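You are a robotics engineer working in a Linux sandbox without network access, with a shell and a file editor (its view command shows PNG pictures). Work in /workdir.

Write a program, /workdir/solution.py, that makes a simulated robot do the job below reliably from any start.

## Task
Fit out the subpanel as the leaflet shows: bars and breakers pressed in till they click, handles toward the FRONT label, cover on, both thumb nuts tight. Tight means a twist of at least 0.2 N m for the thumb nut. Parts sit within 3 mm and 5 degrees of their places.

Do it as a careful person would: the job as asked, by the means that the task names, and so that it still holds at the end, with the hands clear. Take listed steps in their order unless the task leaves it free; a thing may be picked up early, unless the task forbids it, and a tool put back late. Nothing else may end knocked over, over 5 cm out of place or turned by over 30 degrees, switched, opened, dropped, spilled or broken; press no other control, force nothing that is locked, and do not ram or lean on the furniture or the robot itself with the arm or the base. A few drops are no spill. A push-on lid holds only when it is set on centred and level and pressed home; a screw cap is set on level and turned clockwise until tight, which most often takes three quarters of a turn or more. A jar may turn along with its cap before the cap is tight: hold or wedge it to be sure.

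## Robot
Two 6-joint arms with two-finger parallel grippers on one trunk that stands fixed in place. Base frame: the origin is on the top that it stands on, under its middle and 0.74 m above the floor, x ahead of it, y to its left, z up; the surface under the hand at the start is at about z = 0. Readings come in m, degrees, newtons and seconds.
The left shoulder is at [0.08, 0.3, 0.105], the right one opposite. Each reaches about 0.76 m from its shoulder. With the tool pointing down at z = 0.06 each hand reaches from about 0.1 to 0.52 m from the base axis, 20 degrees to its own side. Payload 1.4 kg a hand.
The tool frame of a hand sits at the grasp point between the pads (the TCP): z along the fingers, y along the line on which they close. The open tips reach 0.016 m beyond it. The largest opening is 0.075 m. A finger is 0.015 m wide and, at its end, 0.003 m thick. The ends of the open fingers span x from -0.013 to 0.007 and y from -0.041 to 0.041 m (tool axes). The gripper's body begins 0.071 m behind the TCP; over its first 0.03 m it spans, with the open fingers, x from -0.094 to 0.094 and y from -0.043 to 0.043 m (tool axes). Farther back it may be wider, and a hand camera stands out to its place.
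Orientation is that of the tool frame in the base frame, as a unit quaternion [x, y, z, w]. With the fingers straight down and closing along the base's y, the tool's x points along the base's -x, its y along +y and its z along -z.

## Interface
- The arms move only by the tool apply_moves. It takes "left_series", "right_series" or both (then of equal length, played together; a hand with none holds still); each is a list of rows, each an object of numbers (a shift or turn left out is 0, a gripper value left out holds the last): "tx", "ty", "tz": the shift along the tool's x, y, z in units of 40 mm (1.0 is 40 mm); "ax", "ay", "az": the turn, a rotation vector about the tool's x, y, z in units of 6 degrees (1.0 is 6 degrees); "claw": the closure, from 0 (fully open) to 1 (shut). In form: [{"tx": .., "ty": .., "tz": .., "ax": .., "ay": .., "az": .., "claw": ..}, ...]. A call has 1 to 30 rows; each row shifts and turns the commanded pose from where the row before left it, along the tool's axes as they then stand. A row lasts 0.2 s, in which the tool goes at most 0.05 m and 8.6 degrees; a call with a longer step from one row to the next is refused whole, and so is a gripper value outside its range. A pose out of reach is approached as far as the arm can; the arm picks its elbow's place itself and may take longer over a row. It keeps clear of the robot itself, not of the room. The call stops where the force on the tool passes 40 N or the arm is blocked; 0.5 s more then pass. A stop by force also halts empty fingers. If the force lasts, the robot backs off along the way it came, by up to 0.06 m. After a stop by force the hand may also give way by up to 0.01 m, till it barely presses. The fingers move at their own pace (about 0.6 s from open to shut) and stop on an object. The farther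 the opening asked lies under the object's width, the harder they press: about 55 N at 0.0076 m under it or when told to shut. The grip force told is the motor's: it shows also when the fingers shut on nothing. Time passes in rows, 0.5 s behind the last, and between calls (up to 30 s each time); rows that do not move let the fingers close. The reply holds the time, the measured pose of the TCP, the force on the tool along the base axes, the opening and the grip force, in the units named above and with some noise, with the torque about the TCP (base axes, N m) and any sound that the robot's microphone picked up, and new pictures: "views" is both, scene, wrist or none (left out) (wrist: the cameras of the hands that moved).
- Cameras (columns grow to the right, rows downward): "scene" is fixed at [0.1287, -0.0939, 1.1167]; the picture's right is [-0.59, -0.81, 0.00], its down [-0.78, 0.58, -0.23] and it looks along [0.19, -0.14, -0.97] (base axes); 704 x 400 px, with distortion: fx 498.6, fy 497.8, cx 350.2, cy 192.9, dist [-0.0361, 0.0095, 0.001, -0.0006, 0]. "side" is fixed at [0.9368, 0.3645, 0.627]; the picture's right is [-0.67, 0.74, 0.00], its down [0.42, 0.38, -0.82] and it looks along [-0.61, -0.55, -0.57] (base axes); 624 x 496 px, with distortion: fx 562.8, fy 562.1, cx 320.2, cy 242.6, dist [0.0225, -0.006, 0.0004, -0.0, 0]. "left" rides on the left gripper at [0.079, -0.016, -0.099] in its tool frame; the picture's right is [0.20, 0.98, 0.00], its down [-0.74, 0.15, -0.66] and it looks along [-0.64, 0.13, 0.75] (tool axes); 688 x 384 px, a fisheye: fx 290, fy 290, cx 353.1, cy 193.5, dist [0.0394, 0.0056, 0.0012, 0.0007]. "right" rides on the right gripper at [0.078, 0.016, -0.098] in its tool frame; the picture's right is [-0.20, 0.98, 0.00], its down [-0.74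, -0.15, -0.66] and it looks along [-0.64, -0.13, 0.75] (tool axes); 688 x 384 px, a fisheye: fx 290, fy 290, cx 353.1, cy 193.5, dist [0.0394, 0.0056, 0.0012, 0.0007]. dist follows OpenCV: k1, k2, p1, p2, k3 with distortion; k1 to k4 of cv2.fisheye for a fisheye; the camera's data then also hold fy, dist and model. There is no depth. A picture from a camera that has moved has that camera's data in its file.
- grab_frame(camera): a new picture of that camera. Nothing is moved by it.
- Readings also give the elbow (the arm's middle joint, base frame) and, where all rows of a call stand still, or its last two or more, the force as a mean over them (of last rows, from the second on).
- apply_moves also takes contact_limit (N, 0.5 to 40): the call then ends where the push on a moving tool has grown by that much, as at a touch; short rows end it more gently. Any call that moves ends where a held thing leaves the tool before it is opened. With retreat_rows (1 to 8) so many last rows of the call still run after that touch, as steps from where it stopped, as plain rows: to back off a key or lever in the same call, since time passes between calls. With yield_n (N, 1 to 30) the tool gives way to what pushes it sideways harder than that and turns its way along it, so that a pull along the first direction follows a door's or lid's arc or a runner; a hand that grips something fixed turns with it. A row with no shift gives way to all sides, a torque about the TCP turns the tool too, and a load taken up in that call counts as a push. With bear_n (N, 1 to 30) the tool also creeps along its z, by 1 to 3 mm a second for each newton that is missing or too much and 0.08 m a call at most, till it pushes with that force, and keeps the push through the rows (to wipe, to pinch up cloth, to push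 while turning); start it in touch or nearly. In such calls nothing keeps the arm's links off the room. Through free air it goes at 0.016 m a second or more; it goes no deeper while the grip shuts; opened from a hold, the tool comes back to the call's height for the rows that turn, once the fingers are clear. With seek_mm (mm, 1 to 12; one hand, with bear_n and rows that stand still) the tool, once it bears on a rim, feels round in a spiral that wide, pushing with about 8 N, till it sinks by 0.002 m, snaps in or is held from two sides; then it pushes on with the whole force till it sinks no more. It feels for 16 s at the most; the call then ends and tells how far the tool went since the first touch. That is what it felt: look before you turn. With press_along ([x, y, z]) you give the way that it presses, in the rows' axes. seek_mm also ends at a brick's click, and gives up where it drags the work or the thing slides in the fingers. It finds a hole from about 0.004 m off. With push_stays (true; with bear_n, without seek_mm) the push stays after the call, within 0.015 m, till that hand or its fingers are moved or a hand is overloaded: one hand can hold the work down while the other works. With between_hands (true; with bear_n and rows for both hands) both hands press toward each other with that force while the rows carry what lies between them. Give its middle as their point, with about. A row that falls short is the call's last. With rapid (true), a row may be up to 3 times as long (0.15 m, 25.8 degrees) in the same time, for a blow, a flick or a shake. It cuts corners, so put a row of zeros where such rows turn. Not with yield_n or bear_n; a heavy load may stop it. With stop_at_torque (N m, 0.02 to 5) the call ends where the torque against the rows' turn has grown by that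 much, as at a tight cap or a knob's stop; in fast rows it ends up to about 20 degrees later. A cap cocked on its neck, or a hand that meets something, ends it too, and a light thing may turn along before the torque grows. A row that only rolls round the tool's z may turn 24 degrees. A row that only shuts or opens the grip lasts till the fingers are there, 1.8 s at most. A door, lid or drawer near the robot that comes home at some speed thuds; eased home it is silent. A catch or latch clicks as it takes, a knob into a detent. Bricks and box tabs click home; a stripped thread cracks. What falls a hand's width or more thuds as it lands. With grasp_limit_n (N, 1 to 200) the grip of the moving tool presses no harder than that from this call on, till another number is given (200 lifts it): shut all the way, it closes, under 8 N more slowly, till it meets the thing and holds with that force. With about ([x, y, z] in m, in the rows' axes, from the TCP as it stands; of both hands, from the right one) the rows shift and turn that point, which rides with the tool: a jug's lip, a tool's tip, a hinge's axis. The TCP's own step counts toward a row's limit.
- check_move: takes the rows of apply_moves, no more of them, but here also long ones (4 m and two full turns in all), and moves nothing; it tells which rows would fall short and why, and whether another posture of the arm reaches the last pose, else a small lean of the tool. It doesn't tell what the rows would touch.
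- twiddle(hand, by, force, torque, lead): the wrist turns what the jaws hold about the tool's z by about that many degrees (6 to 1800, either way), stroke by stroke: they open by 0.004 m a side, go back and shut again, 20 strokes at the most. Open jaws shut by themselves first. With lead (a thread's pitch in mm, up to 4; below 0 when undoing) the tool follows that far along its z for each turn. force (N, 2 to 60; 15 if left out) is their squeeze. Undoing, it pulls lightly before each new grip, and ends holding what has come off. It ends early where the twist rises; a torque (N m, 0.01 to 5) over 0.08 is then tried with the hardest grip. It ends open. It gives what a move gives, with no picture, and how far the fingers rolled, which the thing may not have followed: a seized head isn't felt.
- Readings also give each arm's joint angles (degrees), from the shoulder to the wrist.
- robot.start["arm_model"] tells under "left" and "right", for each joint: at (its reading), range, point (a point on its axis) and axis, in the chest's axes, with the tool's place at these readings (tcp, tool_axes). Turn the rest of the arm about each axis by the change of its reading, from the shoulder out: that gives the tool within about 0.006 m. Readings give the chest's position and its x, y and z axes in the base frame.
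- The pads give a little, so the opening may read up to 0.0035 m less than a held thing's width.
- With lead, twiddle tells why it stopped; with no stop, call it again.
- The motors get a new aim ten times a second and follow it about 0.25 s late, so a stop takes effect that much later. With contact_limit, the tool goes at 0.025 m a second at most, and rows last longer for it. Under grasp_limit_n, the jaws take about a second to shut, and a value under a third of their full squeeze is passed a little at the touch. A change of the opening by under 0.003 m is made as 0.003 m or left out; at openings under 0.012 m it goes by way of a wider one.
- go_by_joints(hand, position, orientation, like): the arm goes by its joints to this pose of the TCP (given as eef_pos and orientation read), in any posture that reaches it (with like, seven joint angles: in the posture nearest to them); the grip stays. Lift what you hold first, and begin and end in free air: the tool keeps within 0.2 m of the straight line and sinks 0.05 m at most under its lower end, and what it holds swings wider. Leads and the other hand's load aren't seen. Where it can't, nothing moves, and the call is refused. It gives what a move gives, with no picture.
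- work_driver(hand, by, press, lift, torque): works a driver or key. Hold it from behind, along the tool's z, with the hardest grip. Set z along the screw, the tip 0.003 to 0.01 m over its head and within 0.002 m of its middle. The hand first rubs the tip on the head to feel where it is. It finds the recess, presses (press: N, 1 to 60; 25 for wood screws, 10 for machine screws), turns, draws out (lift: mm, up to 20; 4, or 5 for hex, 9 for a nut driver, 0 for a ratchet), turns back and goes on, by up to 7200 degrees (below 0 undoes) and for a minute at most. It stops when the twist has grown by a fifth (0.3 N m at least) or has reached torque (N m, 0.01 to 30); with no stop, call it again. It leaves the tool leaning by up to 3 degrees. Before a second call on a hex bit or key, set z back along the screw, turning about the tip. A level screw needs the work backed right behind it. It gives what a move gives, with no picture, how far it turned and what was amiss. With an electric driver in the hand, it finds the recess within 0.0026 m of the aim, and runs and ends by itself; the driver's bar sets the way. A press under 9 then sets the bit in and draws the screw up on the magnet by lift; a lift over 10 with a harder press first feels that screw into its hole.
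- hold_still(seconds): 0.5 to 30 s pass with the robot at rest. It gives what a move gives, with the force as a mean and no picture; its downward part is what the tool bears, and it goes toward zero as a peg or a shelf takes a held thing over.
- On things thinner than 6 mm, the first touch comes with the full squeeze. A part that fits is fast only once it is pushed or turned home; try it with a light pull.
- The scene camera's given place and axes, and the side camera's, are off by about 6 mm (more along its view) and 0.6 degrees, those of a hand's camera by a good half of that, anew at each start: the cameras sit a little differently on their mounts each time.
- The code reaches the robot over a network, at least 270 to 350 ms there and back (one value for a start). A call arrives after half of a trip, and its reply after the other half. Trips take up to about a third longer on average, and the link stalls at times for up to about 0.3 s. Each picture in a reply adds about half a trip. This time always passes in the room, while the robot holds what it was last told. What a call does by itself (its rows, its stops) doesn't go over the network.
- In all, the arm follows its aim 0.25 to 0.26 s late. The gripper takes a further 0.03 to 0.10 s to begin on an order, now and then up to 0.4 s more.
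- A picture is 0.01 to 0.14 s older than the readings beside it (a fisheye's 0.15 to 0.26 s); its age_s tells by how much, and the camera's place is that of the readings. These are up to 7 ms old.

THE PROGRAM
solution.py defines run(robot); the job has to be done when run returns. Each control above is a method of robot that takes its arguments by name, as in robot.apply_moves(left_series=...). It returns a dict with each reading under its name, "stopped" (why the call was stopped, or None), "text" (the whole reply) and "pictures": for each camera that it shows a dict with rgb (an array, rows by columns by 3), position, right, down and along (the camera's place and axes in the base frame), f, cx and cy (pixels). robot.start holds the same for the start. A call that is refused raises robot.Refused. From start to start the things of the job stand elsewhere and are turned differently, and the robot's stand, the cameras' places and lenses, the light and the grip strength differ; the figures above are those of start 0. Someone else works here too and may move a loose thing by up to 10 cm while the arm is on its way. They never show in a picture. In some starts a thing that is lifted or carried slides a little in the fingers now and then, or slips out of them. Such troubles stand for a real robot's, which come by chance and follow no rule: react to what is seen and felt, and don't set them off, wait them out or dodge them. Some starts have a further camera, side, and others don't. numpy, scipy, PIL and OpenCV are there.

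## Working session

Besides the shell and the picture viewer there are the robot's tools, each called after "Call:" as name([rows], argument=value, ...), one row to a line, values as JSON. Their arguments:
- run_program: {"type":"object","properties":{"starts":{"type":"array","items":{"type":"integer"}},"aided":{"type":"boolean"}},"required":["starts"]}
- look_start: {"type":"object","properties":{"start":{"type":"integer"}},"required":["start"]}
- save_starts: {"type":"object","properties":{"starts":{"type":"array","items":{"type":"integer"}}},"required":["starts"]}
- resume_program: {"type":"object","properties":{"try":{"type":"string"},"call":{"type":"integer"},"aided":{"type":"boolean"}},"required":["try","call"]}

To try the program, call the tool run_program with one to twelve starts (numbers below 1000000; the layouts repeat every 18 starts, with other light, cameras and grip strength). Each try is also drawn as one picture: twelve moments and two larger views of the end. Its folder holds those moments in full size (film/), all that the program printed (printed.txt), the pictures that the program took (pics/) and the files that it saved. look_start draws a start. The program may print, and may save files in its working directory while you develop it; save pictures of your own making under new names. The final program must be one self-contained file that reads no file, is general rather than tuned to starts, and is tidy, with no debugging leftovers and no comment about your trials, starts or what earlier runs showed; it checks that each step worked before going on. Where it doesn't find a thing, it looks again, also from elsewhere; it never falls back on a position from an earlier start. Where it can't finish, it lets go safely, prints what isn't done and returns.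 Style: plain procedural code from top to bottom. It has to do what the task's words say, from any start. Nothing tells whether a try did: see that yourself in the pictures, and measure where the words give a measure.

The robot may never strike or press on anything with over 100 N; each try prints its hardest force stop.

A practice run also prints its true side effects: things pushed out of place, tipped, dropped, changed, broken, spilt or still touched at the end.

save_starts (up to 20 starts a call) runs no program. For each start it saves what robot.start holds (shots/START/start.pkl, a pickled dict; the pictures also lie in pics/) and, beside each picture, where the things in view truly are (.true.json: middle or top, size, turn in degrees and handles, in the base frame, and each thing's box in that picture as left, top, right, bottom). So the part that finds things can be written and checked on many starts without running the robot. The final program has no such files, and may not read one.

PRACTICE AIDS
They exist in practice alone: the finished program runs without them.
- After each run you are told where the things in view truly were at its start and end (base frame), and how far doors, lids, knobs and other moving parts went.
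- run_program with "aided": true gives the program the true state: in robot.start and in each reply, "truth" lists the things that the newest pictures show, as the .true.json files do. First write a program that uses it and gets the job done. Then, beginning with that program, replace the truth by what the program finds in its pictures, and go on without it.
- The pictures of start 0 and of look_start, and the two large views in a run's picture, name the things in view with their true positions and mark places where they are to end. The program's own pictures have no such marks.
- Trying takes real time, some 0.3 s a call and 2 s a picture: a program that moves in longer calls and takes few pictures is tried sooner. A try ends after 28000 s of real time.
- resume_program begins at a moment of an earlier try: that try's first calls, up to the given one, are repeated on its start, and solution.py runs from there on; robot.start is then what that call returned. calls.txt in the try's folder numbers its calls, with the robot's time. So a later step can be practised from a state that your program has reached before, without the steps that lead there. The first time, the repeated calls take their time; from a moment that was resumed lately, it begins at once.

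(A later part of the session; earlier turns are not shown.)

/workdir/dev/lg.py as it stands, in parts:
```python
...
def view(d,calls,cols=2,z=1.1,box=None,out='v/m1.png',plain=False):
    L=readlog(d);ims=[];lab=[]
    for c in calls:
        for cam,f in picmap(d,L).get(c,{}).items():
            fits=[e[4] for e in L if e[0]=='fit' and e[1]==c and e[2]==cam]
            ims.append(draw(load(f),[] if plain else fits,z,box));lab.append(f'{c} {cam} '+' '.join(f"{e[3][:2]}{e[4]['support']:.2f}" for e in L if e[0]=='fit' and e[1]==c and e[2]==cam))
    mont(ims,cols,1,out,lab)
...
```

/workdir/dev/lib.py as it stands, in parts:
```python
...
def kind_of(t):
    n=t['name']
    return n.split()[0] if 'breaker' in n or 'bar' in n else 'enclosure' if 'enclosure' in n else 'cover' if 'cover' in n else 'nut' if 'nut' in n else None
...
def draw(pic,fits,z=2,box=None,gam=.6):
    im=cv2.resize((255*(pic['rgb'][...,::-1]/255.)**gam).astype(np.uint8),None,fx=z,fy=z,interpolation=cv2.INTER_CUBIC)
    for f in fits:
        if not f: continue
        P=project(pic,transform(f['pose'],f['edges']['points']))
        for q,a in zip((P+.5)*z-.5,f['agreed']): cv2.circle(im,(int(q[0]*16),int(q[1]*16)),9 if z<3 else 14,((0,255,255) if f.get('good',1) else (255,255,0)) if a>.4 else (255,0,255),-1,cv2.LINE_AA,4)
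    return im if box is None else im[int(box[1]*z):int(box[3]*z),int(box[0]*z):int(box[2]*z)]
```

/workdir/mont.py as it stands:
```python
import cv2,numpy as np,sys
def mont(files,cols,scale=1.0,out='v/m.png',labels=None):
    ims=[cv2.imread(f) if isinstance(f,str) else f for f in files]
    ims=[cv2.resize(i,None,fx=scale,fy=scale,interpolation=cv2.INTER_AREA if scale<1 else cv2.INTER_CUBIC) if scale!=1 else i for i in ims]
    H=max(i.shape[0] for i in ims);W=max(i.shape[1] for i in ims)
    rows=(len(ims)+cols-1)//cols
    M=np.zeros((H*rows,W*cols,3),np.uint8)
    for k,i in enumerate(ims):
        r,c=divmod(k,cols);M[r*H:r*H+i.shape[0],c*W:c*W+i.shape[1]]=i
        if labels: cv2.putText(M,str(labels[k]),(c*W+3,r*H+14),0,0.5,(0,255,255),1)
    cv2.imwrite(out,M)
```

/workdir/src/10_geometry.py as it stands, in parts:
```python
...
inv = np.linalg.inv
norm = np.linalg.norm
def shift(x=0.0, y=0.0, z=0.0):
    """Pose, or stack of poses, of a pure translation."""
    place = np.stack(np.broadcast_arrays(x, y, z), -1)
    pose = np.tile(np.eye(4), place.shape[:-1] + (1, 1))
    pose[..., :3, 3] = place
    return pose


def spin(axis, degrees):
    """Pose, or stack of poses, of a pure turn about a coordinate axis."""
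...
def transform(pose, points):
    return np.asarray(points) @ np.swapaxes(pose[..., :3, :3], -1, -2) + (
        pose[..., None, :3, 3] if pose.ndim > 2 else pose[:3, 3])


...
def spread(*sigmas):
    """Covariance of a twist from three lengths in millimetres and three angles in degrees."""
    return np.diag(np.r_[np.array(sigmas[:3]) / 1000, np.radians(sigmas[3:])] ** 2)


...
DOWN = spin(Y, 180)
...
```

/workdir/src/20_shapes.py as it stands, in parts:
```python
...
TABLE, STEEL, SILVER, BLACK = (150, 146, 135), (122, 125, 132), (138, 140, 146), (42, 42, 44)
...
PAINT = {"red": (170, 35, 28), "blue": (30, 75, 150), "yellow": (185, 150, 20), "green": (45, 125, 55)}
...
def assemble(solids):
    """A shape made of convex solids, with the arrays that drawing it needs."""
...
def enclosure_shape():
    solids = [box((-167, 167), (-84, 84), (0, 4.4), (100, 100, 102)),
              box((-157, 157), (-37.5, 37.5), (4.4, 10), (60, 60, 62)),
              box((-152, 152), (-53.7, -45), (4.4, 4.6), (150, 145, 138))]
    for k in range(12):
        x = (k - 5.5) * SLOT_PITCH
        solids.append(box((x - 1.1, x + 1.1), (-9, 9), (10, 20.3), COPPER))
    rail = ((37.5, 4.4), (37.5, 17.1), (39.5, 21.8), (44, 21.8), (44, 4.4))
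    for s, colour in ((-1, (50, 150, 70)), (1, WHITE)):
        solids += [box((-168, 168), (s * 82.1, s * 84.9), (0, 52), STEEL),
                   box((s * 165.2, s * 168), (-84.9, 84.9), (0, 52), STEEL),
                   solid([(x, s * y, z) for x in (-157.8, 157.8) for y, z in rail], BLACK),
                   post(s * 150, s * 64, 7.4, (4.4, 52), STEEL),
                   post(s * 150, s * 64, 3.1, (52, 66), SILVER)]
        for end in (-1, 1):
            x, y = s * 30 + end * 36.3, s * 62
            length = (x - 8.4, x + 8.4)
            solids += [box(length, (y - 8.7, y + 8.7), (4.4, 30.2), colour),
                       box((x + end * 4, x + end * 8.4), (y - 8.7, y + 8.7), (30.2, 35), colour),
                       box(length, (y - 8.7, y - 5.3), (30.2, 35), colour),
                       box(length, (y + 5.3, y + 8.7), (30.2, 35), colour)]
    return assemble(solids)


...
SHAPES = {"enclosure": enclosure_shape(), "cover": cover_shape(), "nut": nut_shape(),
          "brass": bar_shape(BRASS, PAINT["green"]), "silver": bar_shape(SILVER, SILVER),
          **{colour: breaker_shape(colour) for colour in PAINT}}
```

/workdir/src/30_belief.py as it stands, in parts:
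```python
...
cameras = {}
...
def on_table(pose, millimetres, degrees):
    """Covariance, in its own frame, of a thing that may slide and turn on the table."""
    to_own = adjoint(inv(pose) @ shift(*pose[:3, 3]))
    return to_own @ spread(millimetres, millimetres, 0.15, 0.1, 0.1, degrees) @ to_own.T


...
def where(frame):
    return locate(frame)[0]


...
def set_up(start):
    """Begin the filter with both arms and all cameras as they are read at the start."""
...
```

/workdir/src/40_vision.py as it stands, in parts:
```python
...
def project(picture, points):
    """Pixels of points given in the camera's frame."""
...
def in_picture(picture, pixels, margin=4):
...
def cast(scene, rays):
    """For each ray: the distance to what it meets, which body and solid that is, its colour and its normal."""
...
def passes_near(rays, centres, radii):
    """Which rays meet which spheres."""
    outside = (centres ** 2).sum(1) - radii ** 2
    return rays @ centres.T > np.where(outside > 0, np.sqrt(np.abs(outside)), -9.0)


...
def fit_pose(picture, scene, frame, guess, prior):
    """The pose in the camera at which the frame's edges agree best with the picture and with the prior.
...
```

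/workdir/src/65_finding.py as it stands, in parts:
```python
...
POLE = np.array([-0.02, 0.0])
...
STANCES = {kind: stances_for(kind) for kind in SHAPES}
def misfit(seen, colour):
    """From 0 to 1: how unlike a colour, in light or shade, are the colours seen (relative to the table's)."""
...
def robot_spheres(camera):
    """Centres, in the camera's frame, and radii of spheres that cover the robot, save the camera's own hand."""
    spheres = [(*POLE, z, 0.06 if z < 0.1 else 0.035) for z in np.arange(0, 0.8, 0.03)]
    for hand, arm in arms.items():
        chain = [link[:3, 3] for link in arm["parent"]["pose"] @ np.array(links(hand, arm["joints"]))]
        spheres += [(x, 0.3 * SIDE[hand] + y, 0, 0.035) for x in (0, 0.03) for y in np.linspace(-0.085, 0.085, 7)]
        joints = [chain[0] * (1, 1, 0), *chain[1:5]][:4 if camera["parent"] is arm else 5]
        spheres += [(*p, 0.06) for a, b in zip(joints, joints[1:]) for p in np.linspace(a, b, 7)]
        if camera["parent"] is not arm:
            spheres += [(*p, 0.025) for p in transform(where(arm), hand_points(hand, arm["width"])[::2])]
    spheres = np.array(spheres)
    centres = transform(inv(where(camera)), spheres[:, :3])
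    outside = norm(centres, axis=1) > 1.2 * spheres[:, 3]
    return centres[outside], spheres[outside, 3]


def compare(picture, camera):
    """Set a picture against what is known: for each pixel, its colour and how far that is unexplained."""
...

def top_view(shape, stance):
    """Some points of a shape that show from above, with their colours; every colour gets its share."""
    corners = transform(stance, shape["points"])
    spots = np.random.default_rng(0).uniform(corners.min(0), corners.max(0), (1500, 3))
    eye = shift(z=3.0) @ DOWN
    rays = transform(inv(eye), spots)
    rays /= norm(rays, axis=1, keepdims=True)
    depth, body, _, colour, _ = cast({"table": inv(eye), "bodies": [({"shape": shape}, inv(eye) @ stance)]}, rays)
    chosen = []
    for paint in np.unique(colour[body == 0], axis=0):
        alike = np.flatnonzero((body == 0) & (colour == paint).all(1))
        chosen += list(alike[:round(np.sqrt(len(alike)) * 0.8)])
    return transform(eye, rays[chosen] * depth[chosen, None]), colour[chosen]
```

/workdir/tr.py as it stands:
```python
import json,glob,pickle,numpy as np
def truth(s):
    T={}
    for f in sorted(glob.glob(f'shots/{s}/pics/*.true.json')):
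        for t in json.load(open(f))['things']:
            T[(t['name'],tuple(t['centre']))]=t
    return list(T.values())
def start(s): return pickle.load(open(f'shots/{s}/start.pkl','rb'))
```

View /workdir/v/m1.png

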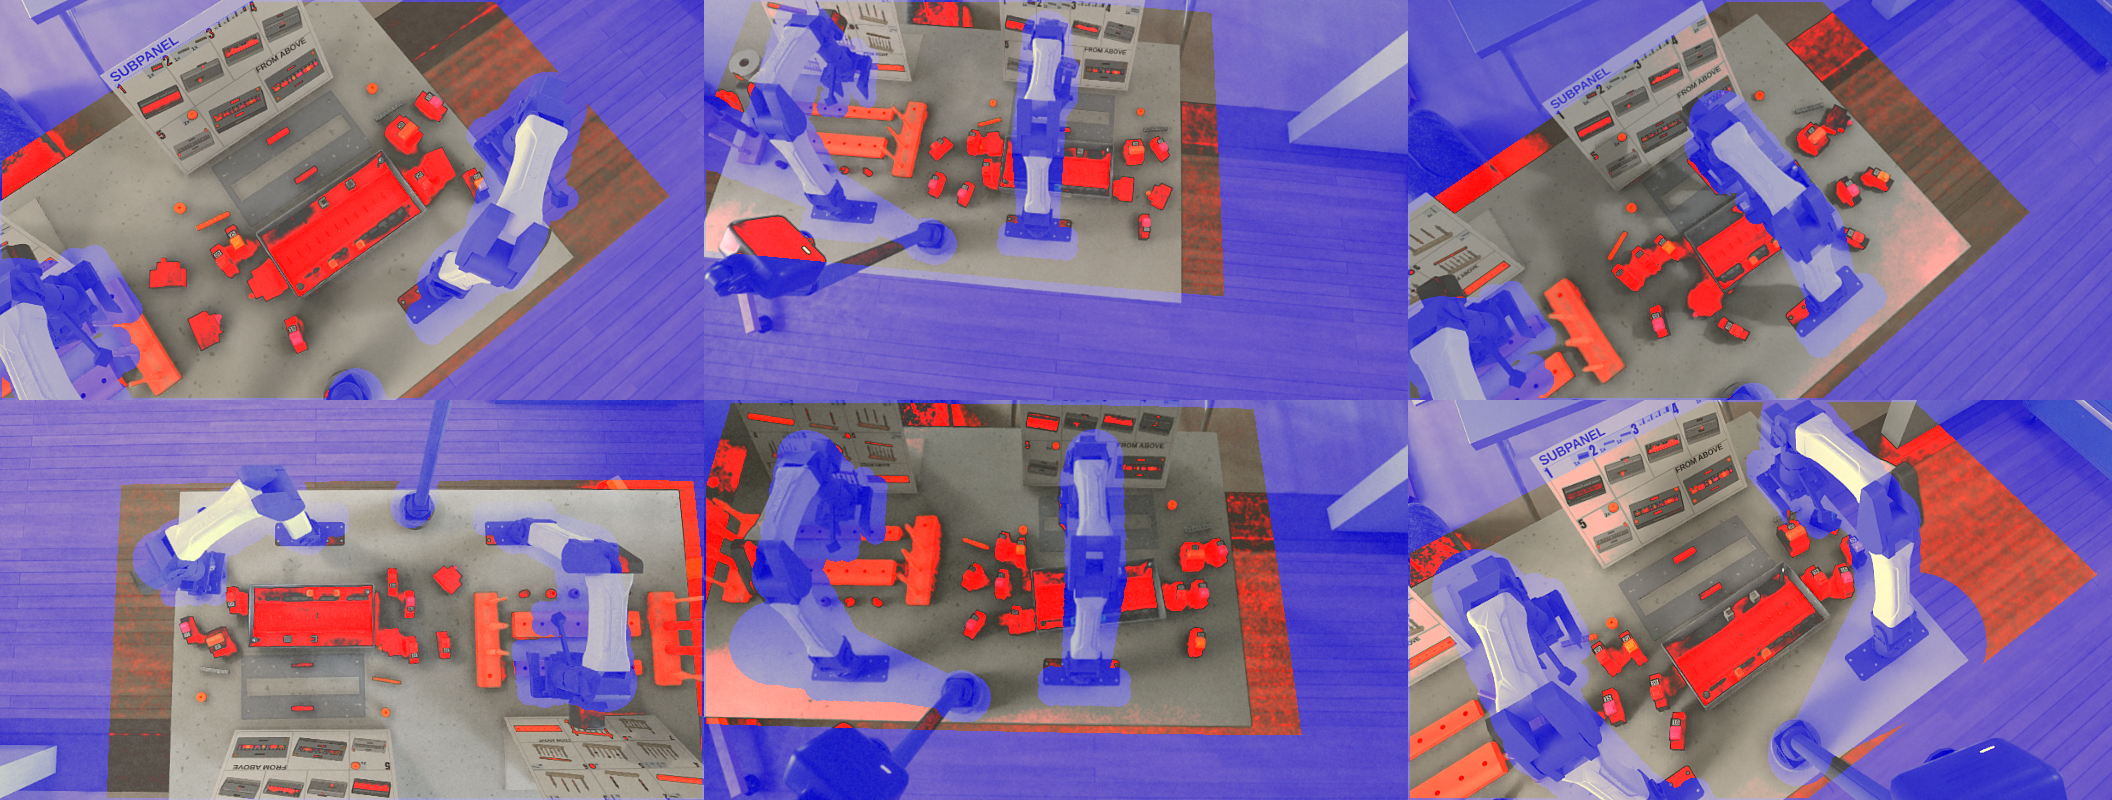

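```bash
cd /workdir; python - <<'E'
s=open('src/65_finding.py').read()
s=s.replace("""    spheres = [(*POLE, z, 0.06 if z < 0.1 else 0.035) for z in np.arange(0, 0.8, 0.03)]
""","""    spheres = [(*POLE, 0.02, 0.065)]
""").replace("for x in (0, 0.03) for y in np.linspace(-0.085, 0.085, 7)]","for x in (0.025, 0.06) for y in np.linspace(-0.09, 0.09, 7)]")
s+='''

def pixel_numbers(view, points):
    """Where points of the base frame fall in a view's arrays; the corner pixel stands for all outside."""
    pixels = np.rint(project(view["picture"], transform(inv(view["eye"]), points))).astype(int)
    return np.where(in_picture(view["picture"], pixels, 1), pixels @ (1, view["size"][1]), 0)


def busy(view):
    """From 0 to 1: how much fine detail each pixel has that no known thing or plain colour accounts for."""
    light = view["seen"].mean(1).reshape(view["size"]).astype(np.float32)
    size = max(1.5, 0.0035 * view["picture"]["f"] / view["eye"][Z, 3])
    soft = cv2.GaussianBlur(light, (0, 0), size)
    detail = cv2.GaussianBlur(np.abs(light - soft) / (soft + 0.1), (0, 0), size / 2)
    taken = ((view["body"] >= 0) | (view["odd"] > 0.9) | ~view["shown"]).reshape(view["size"]).astype(np.uint8)
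    taken = cv2.dilate(cv2.morphologyEx(taken, cv2.MORPH_OPEN, np.ones((2 * int(size) + 1,) * 2)), np.ones((int(4 * size) | 1,) * 2))
    return np.clip(detail / 0.06, 0, 1).ravel() * (taken == 0).ravel()


def merit(view, colour):
    """For each pixel, how much speaks for a new surface of this colour there."""
    key = "merit", *colour
    if key not in view:
        news = busy(view) if tuple(colour) == SILVER else view["odd"] / 2
        view[key] = np.where(view["shown"], news - misfit(view["seen"], colour), -0.3).astype(np.float32)
    return view[key]


def rough_scores(view, guess, poses):
    """How well the colours seen suit a guess's top view at each of these poses."""
    points, colours = guess["top"]
    numbers = pixel_numbers(view, transform(poses, points).reshape(-1, 3)).reshape(len(poses), -1)
    return np.mean([merit(view, colour)[column] for colour, column in zip(colours, numbers.T)], 0)


def guesses_for(view, kind, shape, stance, places):
    """The places and turns at which a thing in this stance might lie, judged by colour alone."""
    guess = {"kind": kind, "shape": shape, "stance": stance, "top": top_view(shape, stance)}
    points, colours = guess["top"]
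    telling = np.flatnonzero((misfit(colours / TABLE, TABLE) > 0.5) | (kind == "silver") & (colours == SILVER).all(1))
    anchor = telling[norm(points[telling, :2], axis=1).argmin()]
    anchors = np.c_[places, np.full(len(places), points[anchor, Z])]
    places = places[merit(view, colours[anchor])[pixel_numbers(view, anchors)] > 0.25]
    if not len(places):
        return []
    count = 1 if kind == "nut" else 72 if shape["radius"] > 0.1 else 36
    turns = spin(Z, np.arange(count) * 360 / count) @ shift(*-points[anchor, :2])
    scores = np.array([rough_scores(view, guess, shift(*places.T) @ turn) for turn in turns])
    guesses = []
    for best in np.argsort(-scores.ravel())[:600]:
        turn, place = divmod(best, len(places))
        pose = shift(*places[place]) @ turns[turn]
        if scores[turn, place] < 0.0 or len(guesses) == 24:
            break
        if all(norm(pose[:2, 3] - g["pose"][:2, 3]) > 0.02 or pose[:2, X] @ g["pose"][:2, X] < 0.6 for g in guesses):
            guesses.append({**guess, "pose": pose, "score": scores[turn, place]})
    return guesses


def cover_up(view, shape, pose):
    """The pixels at which a shape with this pose in the camera would show, with its depth and colour there."""
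    near = np.flatnonzero(passes_near(view["rays"], transform(pose, shape["middle"])[None], shape["radius"])[:, 0])
    depth, body, _, colour, _ = cast({**view["scene"], "bodies": [({"shape": shape}, pose)]}, view["rays"][near])
    shows = (body == 0) & (depth < view["depth"][near]) & view["shown"][near]
    return near[shows], depth[shows], colour[shows], shows.sum() / max((body == 0).sum(), 1)


def try_guess(view, guess):
    """Fit a guess's edges, then reckon how much of the picture it explains. None if it is no good."""
    pose = guess["pose"] @ guess["stance"]
    turn = 0.01 if guess["kind"] == "nut" else 3 if guess["shape"]["radius"] > 0.1 else 7
    prior = on_table(pose, 4, turn) + spread(1.5, 1.5, 1.5, 0.7, 0.7, 0.7)
    fit = fit_pose(view["picture"], view["scene"], guess, inv(view["eye"]) @ pose, prior)
    if not fit:
        return None
    pixels, depth, colour, share = cover_up(view, guess["shape"], fit["pose"])
    if share < 0.5:
        return None
    wrong = misfit(view["seen"][pixels], colour)
    gain = view["odd"][pixels] - wrong
    telling = max(misfit(colour / TABLE, TABLE).sum(), 0.3 * len(pixels))
    return {**guess, "fit": fit, "pixels": pixels, "depth": depth, "wrong": wrong, "gain": gain.sum(), "share": share,
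            "explains": gain.sum() / telling, "worth": gain.sum() / telling + fit["support"]}
'''
open('src/65_finding.py','w').write(s)
E
cat > exp/det1.py <<'E'
exec(open('dev/lib.py').read())
def grid(step,c=(.35,0),r=(.3,.68)): return np.stack(np.meshgrid(*[np.arange(c[i]-r[i],c[i]+r[i],step) for i in (0,1)]),-1).reshape(-1,2)
def find(view,kinds,places,most,T):
    G=[g for k in kinds for st in STANCES[k] for g in guesses_for(view,k,SHAPES[k],st,places)];out=[]
    for _ in range(3*most+4):
        if not G or len(out)==most: break
        G.sort(key=lambda g:-g['score']);near=[g for g in G if norm(g['pose'][:2,3]-G[0]['pose'][:2,3])<.3*G[0]['shape']['radius']+.008]
        G=[g for g in G if not any(g is n for n in near)]
        R=[r for r in (try_guess(view,g) for g in near[:6]) if r]
        if not R: continue
        top=max(max(abs(r['gain']) for r in R),max(len(r['pixels']) for r in R)*.5);r=max(R,key=lambda r:r['gain']/top+.5*r['fit']['support'])
        P=view['eye']@r['fit']['pose'];c=transform(P,r['shape']['middle']);t=min(T,key=lambda t:norm(np.array(t['centre'][:2])-c[:2]));d=norm(np.array(t['centre'][:2])-c[:2])
        si=[i for i,s_ in enumerate(STANCES[r['kind']]) if s_ is r['stance']][0]
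        ok=kind_of(t)==r['kind'] and d<.025;sok=(si>0)==(t['tilt']>45)
        acc=r['worth']>.9 or r['kind']=='silver' and r['fit']['support']>.45
        if ok and sok and acc: print(f"[{r['kind'][:2]} {r['score']:.2f} {r['explains']:.2f} {r['fit']['support']:.2f}]",end='') if VERB else 0
        elif acc or ok: print(f"\n  {'ACC' if acc else 'rej'} {r['kind']}{si} at {c[:2]} sc {r['score']:.2f} ex {r['explains']:.2f} su {r['fit']['support']:.2f} | {kind_of(t)} {t['tilt']} d {d*1000:.0f}",end='')
        if acc:
            out.append(r);view['odd'][r['pixels']]=r['wrong'];view['depth'][r['pixels']]=r['depth'];view['body'][r['pixels']]=len(view['scene']['bodies']);view['scene']['bodies'].append((r,r['fit']['pose']))
            for k in [k for k in view if k[0]=='merit']: del view[k]
            if ok: t['found']=1
            for g in G: g['score']=rough_scores(view,g,g['pose'][None])[0]
            G=[g for g in G if g['score']>0]
    return out
ims=[];VERB=len(sys.argv)>2
for s in eval(sys.argv[1]):
    st=start(s);set_up(st);cam='scene';T=[t for t in truth(s) if kind_of(t)];t0=time.time();print('\n',s,end=' ')
    v=compare(st['pictures'][cam],cameras[cam])
    O=find(v,['enclosure'],grid(.01),1,T)+find(v,['cover'],grid(.006),1,T)+find(v,[*PAINT],grid(.005),12,T)+find(v,['nut','brass'],grid(.004),4,T)+find(v,['silver'],grid(.004),1,T)
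    print('\n  missing',[kind_of(t) for t in T if 'found' not in t],round(time.time()-t0,1),end='')
    ims.append(draw(st['pictures'][cam],[o['fit'] for o in O],1.5,(100,0,640,400)))
mont(ims[:4],2,1,'v/m1.png')
E
OMP_NUM_THREADS=1 python exp/det1.py "(0,6,7,10)" v
```

```text
 0 [co 0.05 0.13 0.88]
  ACC red2 at [ 0.272 -0.437] sc 0.48 ex 0.94 su 0.41 | blue 90 d 18
  ACC green1 at [ 0.268 -0.192] sc 0.45 ex 0.92 su 0.36 | enclosure 0 d 29
  ACC green2 at [ 0.269 -0.105] sc 0.44 ex 0.92 su 0.29 | enclosure 0 d 101[bl 0.39 0.80 0.96]
  ACC red4 at [0.376 0.026] sc 0.42 ex 0.69 su 0.46 | red 0 d 26[re 0.38 0.94 0.76]
  rej blue0 at [ 0.4   -0.528] sc 0.08 ex 0.53 su 0.37 | blue 0 d 10[re 0.37 0.81 0.87]
  ACC green2 at [ 0.345 -0.223] sc 0.36 ex 0.87 su 0.33 | enclosure 0 d 53
  ACC red1 at [ 0.325 -0.316] sc 0.34 ex 0.94 su 0.34 | red 0 d 103[gr 0.34 0.86 0.90]
  ACC red1 at [ 0.273 -0.272] sc 0.33 ex 0.83 su 0.21 | enclosure 0 d 74[bl 0.29 0.74 0.84]
  ACC nut1 at [ 0.524 -0.449] sc 0.50 ex 0.94 su 0.91 | silver 0 d 72
  ACC brass2 at [0.329 0.3  ] sc 0.43 ex 0.89 su 0.14 | blue 90 d 150
  ACC brass2 at [0.275 0.343] sc 0.42 ex 0.73 su 0.46 | blue 90 d 185
  ACC nut1 at [0.546 0.082] sc 0.49 ex 0.88 su 0.91 | nut 0 d 13
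  ACC silver2 at [ 0.603 -0.188] sc 0.88 ex -0.08 su 0.68 | cover 0 d 107
  missing ['enclosure', 'brass', 'silver', 'red', 'yellow', 'blue', 'red', 'yellow', 'blue'] 7.1
 6 [co 0.03 0.15 0.91]
  ACC green1 at [ 0.225 -0.137] sc 0.39 ex 0.92 su 0.27 | enclosure 0 d 62
  ACC green1 at [ 0.215 -0.223] sc 0.42 ex 0.89 su 0.31 | enclosure 0 d 35
  ACC blue1 at [ 0.411 -0.52 ] sc 0.36 ex 0.70 su 0.30 | blue 0 d 9
  rej red3 at [0.223 0.042] sc 0.24 ex 0.54 su 0.31 | red 0 d 24
  ACC red2 at [ 0.227 -0.   ] sc 0.36 ex 0.59 su 0.67 | red 0 d 19
  ACC blue1 at [ 0.262 -0.292] sc 0.34 ex 0.92 su 0.26 | enclosure 0 d 98
  ACC yellow1 at [0.326 0.056] sc 0.34 ex 0.47 su 0.44 | yellow 0 d 26
  ACC green2 at [ 0.293 -0.218] sc 0.33 ex 0.75 su 0.29 | enclosure 0 d 58[gr 0.19 0.84 0.83]
  ACC green2 at [ 0.239 -0.063] sc 0.29 ex 0.75 su 0.35 | red 0 d 83[bl 0.28 0.79 0.93]
  rej red0 at [ 0.223 -0.41 ] sc 0.06 ex 0.43 su 0.30 | red 0 d 11
  ACC red3 at [ 0.212 -0.333] sc 0.19 ex 0.85 su 0.41 | red 0 d 68
  ACC yellow1 at [ 0.262 -0.338] sc 0.20 ex 0.80 su 0.30 | red 0 d 76
  ACC nut1 at [ 0.469 -0.436] sc 0.50 ex 1.00 su 0.85 | silver 0 d 57
  ACC brass2 at [0.353 0.281] sc 0.44 ex 0.96 su 0.12 | red 0 d 146
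  ACC nut1 at [0.301 0.267] sc 0.50 ex 0.99 su 0.23 | blue 0 d 116
  ACC nut1 at [0.327 0.265] sc 0.50 ex 0.96 su 0.23 | blue 0 d 132
  ACC silver0 at [ 0.604 -0.363] sc 0.86 ex -0.11 su 0.48 | silver 0 d 209
  missing ['enclosure', 'brass', 'silver', 'red', 'yellow', 'blue', 'blue', 'red', 'yellow', 'red', 'nut'] 7.6
 7 [co 0.09 0.17 0.96]
  ACC green1 at [ 0.236 -0.208] sc 0.45 ex 0.91 su 0.33 | enclosure 0 d 32
  ACC green1 at [ 0.241 -0.113] sc 0.46 ex 0.92 su 0.37 | enclosure 0 d 83
  ACC yellow4 at [0.361 0.057] sc 0.46 ex 0.54 su 0.49 | red 0 d 26
  ACC red2 at [ 0.261 -0.022] sc 0.35 ex 0.70 su 0.30 | red 0 d 40
  ACC blue3 at [ 0.228 -0.498] sc 0.41 ex 0.81 su 0.43 | yellow 90 d 25[bl 0.41 0.88 0.96]
  ACC yellow2 at [ 0.325 -0.01 ] sc 0.41 ex 0.68 su 0.30 | yellow 0 d 36[bl 0.20 0.73 0.27]
  rej green4 at [ 0.367 -0.416] sc 0.30 ex 0.45 su 0.34 | green 0 d 20
  ACC blue4 at [ 0.258 -0.424] sc 0.38 ex 0.55 su 0.45 | red 0 d 15[gr 0.21 0.91 0.88]
  ACC yellow2 at [ 0.261 -0.317] sc 0.34 ex 0.89 su 0.42 | red 0 d 93
  ACC green2 at [ 0.31  -0.218] sc 0.34 ex 0.88 su 0.39 | enclosure 0 d 52
  ACC nut1 at [ 0.523 -0.492] sc 0.50 ex 0.82 su 0.92 | silver 0 d 90
  ACC brass2 at [0.333 0.29 ] sc 0.43 ex 0.91 su 0.11 | blue 0 d 150
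  ACC brass2 at [0.275 0.285] sc 0.41 ex 0.86 su 0.13 | blue 0 d 131
  ACC nut1 at [0.547 0.017] sc 0.48 ex 0.90 su 0.88 | nut 0 d 5
  ACC silver2 at [ 0.592 -0.242] sc 0.86 ex -0.11 su 0.65 | cover 0 d 116
  missing ['enclosure', 'brass', 'silver', 'red', 'red', 'yellow', 'blue', 'blue', 'red', 'yellow', 'red'] 7.2
 10 [co 0.09 0.16 0.92]
  ACC red1 at [ 0.368 -0.052] sc 0.42 ex 0.89 su 0.54 | yellow 90 d 29
  ACC red2 at [ 0.275 -0.157] sc 0.35 ex 0.94 su 0.38 | red 0 d 112
  ACC blue4 at [ 0.237 -0.045] sc 0.44 ex 0.63 su 0.50 | blue 0 d 34
  ACC green1 at [ 0.294 -0.293] sc 0.41 ex 0.95 su 0.29 | enclosure 0 d 3
  ACC blue2 at [ 0.267 -0.219] sc 0.31 ex 0.81 su 0.34 | enclosure 0 d 76[bl 0.36 0.93 1.00][re 0.21 0.63 0.85]
  ACC green2 at [ 0.346 -0.388] sc 0.36 ex 0.87 su 0.27 | enclosure 0 d 111
  ACC green2 at [ 0.352 -0.15 ] sc 0.33 ex 0.86 su 0.29 | yellow 90 d 71
  ACC yellow1 at [ 0.35  -0.243] sc 0.31 ex 0.91 su 0.32 | enclosure 0 d 72
  ACC red1 at [ 0.278 -0.403] sc 0.34 ex 0.92 su 0.41 | red 0 d 106
  ACC blue1 at [ 0.319 -0.352] sc 0.19 ex 0.93 su 0.49 | enclosure 0 d 66
  ACC nut1 at [0.464 0.216] sc 0.50 ex 0.95 su 0.22 | red 0 d 175
  ACC nut1 at [0.394 0.184] sc 0.50 ex 0.99 su 0.27 | red 0 d 119
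  ACC nut1 at [0.372 0.184] sc 0.50 ex 0.94 su 0.23 | red 0 d 118
  ACC brass2 at [0.335 0.193] sc 0.36 ex 0.89 su 0.28 | red 0 d 134
  ACC silver0 at [ 0.207 -0.387] sc 0.89 ex 0.65 su 0.77 | red 0 d 127
  missing ['enclosure', 'brass', 'silver', 'green', 'red', 'blue', 'yellow', 'blue', 'red', 'yellow', 'red', 'blue', 'nut'] 7.3
```

View /workdir/v/m1.png

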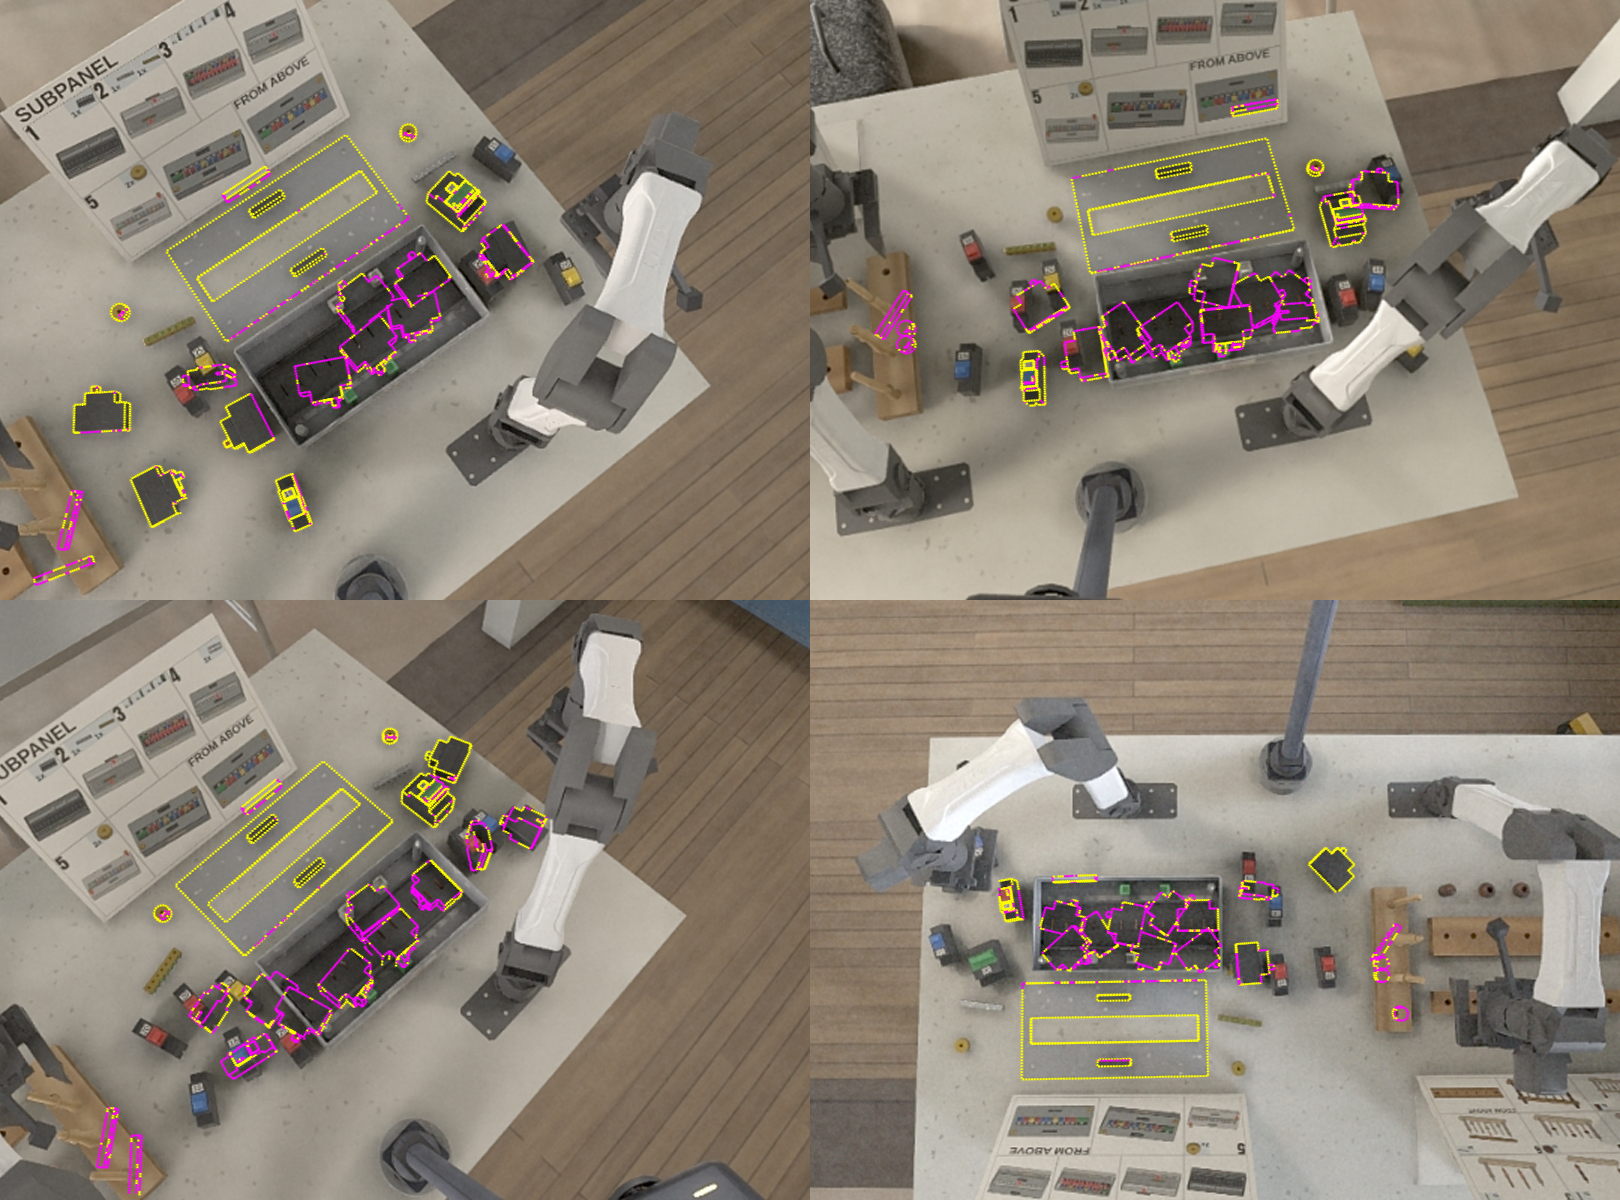

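```bash
cd /workdir; python - <<'E'
s=open('src/20_shapes.py').read()
s=s.replace("(0, 4.4), (100, 100, 102))","(0, 4.4), (68, 68, 70))").replace("(4.4, 10), (60, 60, 62))","(4.4, 10), BLACK)").replace("(4.4, 4.6), (150, 145, 138))","(4.4, 4.6), (100, 97, 92))")
open('src/20_shapes.py','w').write(s)
s=open('src/65_finding.py').read()
a=s.index('def top_view');b=s.index('def pixel_numbers')
s=s[:a]+'''def top_view(shape, stance):
    """Some points of a shape that show from above, their colours, and a ring round it at its foot and top."""
    corners = transform(stance, shape["points"])
    spots = np.random.default_rng(0).uniform(corners.min(0), corners.max(0), (1500, 3))
    eye = shift(z=3.0) @ DOWN
    rays = transform(inv(eye), spots)
    rays /= norm(rays, axis=1, keepdims=True)
    depth, body, _, colour, _ = cast({"table": inv(eye), "bodies": [({"shape": shape}, inv(eye) @ stance)]}, rays)
    chosen = []
    for paint in np.unique(colour[body == 0], axis=0):
        alike = np.flatnonzero((body == 0) & (colour == paint).all(1))
        chosen += list(alike[:round(np.sqrt(len(alike)) * 0.8)])
    points = transform(eye, rays[chosen] * depth[chosen, None])
    border = np.array([(x, y) for x in (-1, -0.5, 0, 0.5, 1) for y in (-1, -0.5, 0, 0.5, 1) if 0.5 < abs(x * y) + max(abs(x), abs(y)) < 2])
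    border = border[np.abs(border).max(1) == 1] * (corners.max(0)[:2] + 0.006)
    rings = [np.c_[border, np.full(len(border), z)] for z in (0, np.median(points[:, Z]))]
    return np.concatenate([points, *rings]), colour[chosen]


'''+s[b:]
a=s.index('def merit');b=s.index('def guesses_for')
s=s[:a]+'''def merit(view, colour):
    """For each pixel, how much speaks for a new surface of this colour there."""
    key = "merit", *colour
    if key not in view:
        news = busy(view) if tuple(colour) == SILVER else view["odd"]
        view[key] = np.where(view["shown"], news - misfit(view["seen"], colour), 0).astype(np.float32)
    return view[key]


def rough_scores(view, guess, poses):
    """How well the colours seen suit a guess's top view at each of these poses: 1 at best."""
    points, colours = guess["top"]
    numbers = pixel_numbers(view, transform(poses, points).reshape(-1, 3)).reshape(len(poses), -1).T
    inside = sum(merit(view, colour)[row] for colour, row in zip(colours, numbers))
    around = np.maximum(merit(view, guess["main colour"])[numbers[len(colours):]], 0).reshape(2, -1, len(poses))
    return inside / len(guess["telling"]) - 0.8 * around.min(0).mean(0)


'''+s[b:]
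s=s.replace('''    guess = {"kind": kind, "shape": shape, "stance": stance, "top": top_view(shape, stance)}
    points, colours = guess["top"]
''','''    points, colours = top_view(shape, stance)
''').replace('''    anchors = np.c_''','''    guess = {"kind": kind, "shape": shape, "stance": stance, "top": (points, colours), "telling": telling,
             "main colour": np.median(colours[telling], 0)}
    anchors = np.c_''').replace("anchors)] > 0.25]","anchors)] > 0.4]").replace("scores[turn, place] < 0.0","scores[turn, place] < 0.2")
open('src/65_finding.py','w').write(s)
s=open('exp/det1.py').read()
s=s.replace("acc=r['worth']>.9 or r['kind']=='silver' and r['fit']['support']>.45","acc=(r['explains']>.4 or r['kind'] in('silver','cover')) and r['fit']['support']>(.3 if r['kind']=='enclosure' else .5)")
s=s.replace("for st in STANCES[k] for","for st in STANCES[k][:{'nut':1,'brass':2,'silver':2}.get(k,3)] for").replace("g['score']>0]","g['score']>.2]").replace("ok=kind_of(t)==r['kind'] and d<.025","ok=kind_of(t)==r['kind'] and d<.025 or r['kind']=='nut' and r['fit']['support']>.7")
open('exp/det1.py','w').write(s)
E
OMP_NUM_THREADS=1 python exp/det1.py "(0,6,7,10)" v
```

```text
 0 [en 1.24 1.31 0.59][co 1.06 0.13 0.87][gr 0.90 0.86 0.90][re 0.86 0.94 0.76][bl 0.86 0.80 0.96][re 0.85 0.81 0.87]
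  ACC green2 at [ 0.272 -0.437] sc 0.79 ex 0.84 su 0.57 | blue 90 d 18[bl 0.79 0.77 0.98][bl 0.77 0.74 0.84][re 0.43 0.82 0.67][ye 0.54 0.62 0.81][re 0.53 0.71 0.86][ye 0.42 0.60 0.91][si 0.69 -0.08 0.81]
  missing ['brass', 'blue', 'nut'] 6.7
 6 [en 1.04 1.19 0.66][co 1.15 0.15 0.91][gr 0.88 0.88 0.83][bl 0.21 0.80 0.90][re 0.66 0.71 0.66]
  rej red0 at [0.418 0.138] sc 0.71 ex 0.23 su 0.61 | red 0 d 13
  rej red2 at [0.317 0.068] sc 0.68 ex 0.47 su 0.41 | red 0 d 20[bl 0.66 0.75 0.90][ye 0.41 0.54 0.79][bl 0.25 0.41 0.68]
  ACC nut0 at [0.196 0.532] sc 0.23 ex 0.43 su 0.69 | blue 0 d 355
  ACC silver0 at [ 0.565 -0.146] sc 0.64 ex -0.13 su 0.56 | cover 0 d 133
  missing ['brass', 'silver', 'red', 'red', 'yellow', 'red', 'blue', 'nut'] 6.3
 7 [en 1.39 1.21 0.64][bl 0.90 0.88 0.96][gr 0.86 0.91 0.88][bl 0.76 0.73 0.70]
  rej red1 at [ 0.273 -0.401] sc 0.69 ex 0.56 su 0.35 | red 0 d 15
  rej yellow1 at [ 0.232 -0.517] sc 0.75 ex 0.82 su 0.44 | yellow 90 d 11[bl 0.74 0.74 0.92][re 0.62 0.75 0.93][re 0.70 0.72 0.82][bl 0.64 0.71 0.82][re 0.65 0.72 0.97][ye 0.52 0.71 0.83]
  ACC red2 at [ 0.232 -0.515] sc 0.20 ex 0.82 su 0.53 | yellow 90 d 12
  ACC silver0 at [0.601 0.048] sc 0.66 ex -0.09 su 0.65 | nut 0 d 68
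  missing ['cover', 'brass', 'silver', 'red', 'yellow', 'nut'] 7.0
 10 [en 1.34 1.50 0.67][co 0.97 0.16 0.92][bl 0.87 0.93 1.00][bl 0.80 0.73 0.85]
  ACC red1 at [ 0.37  -0.073] sc 0.75 ex 0.93 su 0.62 | yellow 90 d 8[gr 0.76 0.62 0.81][re 0.75 0.71 0.92][re 0.73 0.65 0.92][re 0.68 0.64 0.82][bl 0.66 0.53 0.92]
  rej red0 at [ 0.229 -0.506] sc 0.42 ex 0.70 su 0.34 | red 0 d 22
  ACC silver0 at [0.126 0.625] sc 0.73 ex -0.08 su 0.54 | blue 90 d 533
  missing ['brass', 'silver', 'red', 'yellow', 'blue', 'yellow', 'nut'] 5.7
```

View /workdir/v/m1.png

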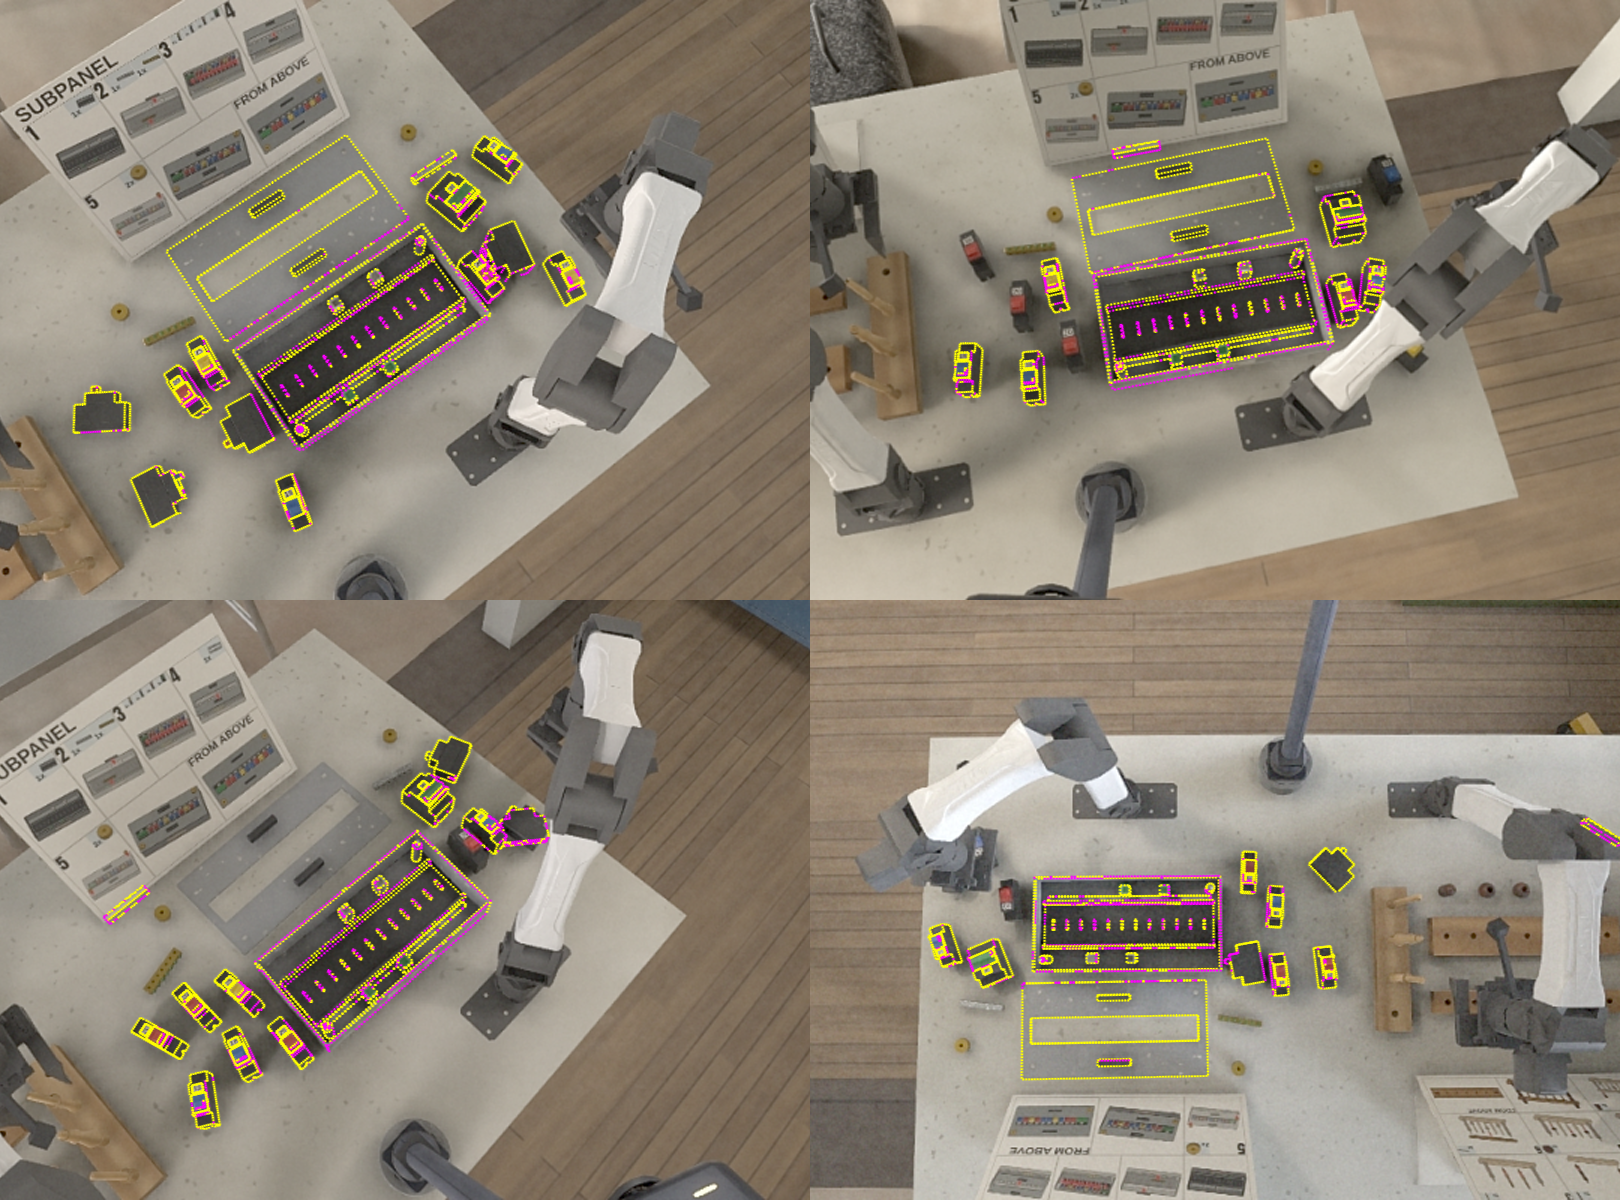

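```bash
cd /workdir; python - <<'E'
s=open('src/65_finding.py').read()
s=s.replace('''    depth, body, _, colour, _ = cast({"table": inv(eye), "bodies": [({"shape": shape}, inv(eye) @ stance)]}, rays)
''','''    coarse = {"shape": assemble([s for s in shape["solids"] if s["radius"] > 0.006])}
    depth, body, _, colour, _ = cast({"table": inv(eye), "bodies": [(coarse, inv(eye) @ stance)]}, rays)
''')
a=s.index('    guesses = []\n');b=s.index('def cover_up')
s=s[:a]+'''    guesses = []
    for quarter in np.array_split(np.arange(count), min(count, 4)):
        best, turn = scores[quarter].max(0), quarter[scores[quarter].argmax(0)]
        for _ in range(14):
            i = best.argmax()
            if best[i] > 0.25:
                guesses.append({**guess, "pose": shift(*places[i]) @ turns[turn[i]], "score": best[i]})
                best[norm(places - places[i], axis=1) < 0.02] = 0
    return guesses


'''+s[b:]
s=s.replace('''    depth, body, _, colour, _ = cast({**view["scene"], "bodies": [({"shape": shape}, pose)]}, view["rays"][near])
''','''    depth, body, part, colour, _ = cast({**view["scene"], "bodies": [({"shape": shape}, pose)]}, view["rays"][near])
    colour[shape["radii"][part] * view["picture"]["f"] < 3 * depth] = shape["solids"][0]["colour"]
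''')
open('src/65_finding.py','w').write(s)
s=open('exp/det1.py').read()
s=s.replace("        if not R: continue\n","        if not R: continue\n        if DBG and norm(near[0]['pose'][:2,3]-DBG[:2])<.03: DB.extend(R)\n").replace("ims=[];VERB","DBG=eval(sys.argv[3]) if len(sys.argv)>3 else None;DB=[];ims=[];VERB")
s+='''
if DB:
    pic=st['pictures'][cam];c=project(pic,DB[0]['fit']['pose'][:3,3]).astype(int);box=(c[0]-35,c[1]-35,c[0]+35,c[1]+35)
    mont([draw(pic,[r['fit']],5,box) for r in DB[:10]],5,1,'v/m1.png',[f"{r['kind']} {r['score']:.2f} {r['explains']:.2f} {r['fit']['support']:.2f}" for r in DB])
'''
open('exp/det1.py','w').write(s)
E
OMP_NUM_THREADS=1 python exp/det1.py "(6,)" v "(.418,.138)"
```

```text
 6 [en 1.16 1.19 0.65][co 1.11 0.15 0.91][gr 0.88 0.88 0.83][bl 0.72 0.79 0.93][re 0.66 0.71 0.66]
  rej red0 at [0.419 0.138] sc 0.29 ex 0.38 su 0.88 | red 0 d 13
  rej red2 at [0.317 0.068] sc 0.68 ex 0.47 su 0.41 | red 0 d 20[bl 0.66 0.75 0.90]
  rej blue2 at [ 0.42  -0.528] sc 0.37 ex 0.67 su 0.43 | blue 0 d 16[ye 0.41 0.54 0.79][bl 0.40 0.42 0.67][nu 1.00 1.00 0.90][br 0.77 0.66 0.51][nu 0.86 0.71 0.97]
  ACC silver0 at [ 0.566 -0.371] sc 0.64 ex -0.00 su 0.55 | silver 0 d 171
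  missing ['red', 'red', 'yellow', 'red', 'blue'] 8.3
```

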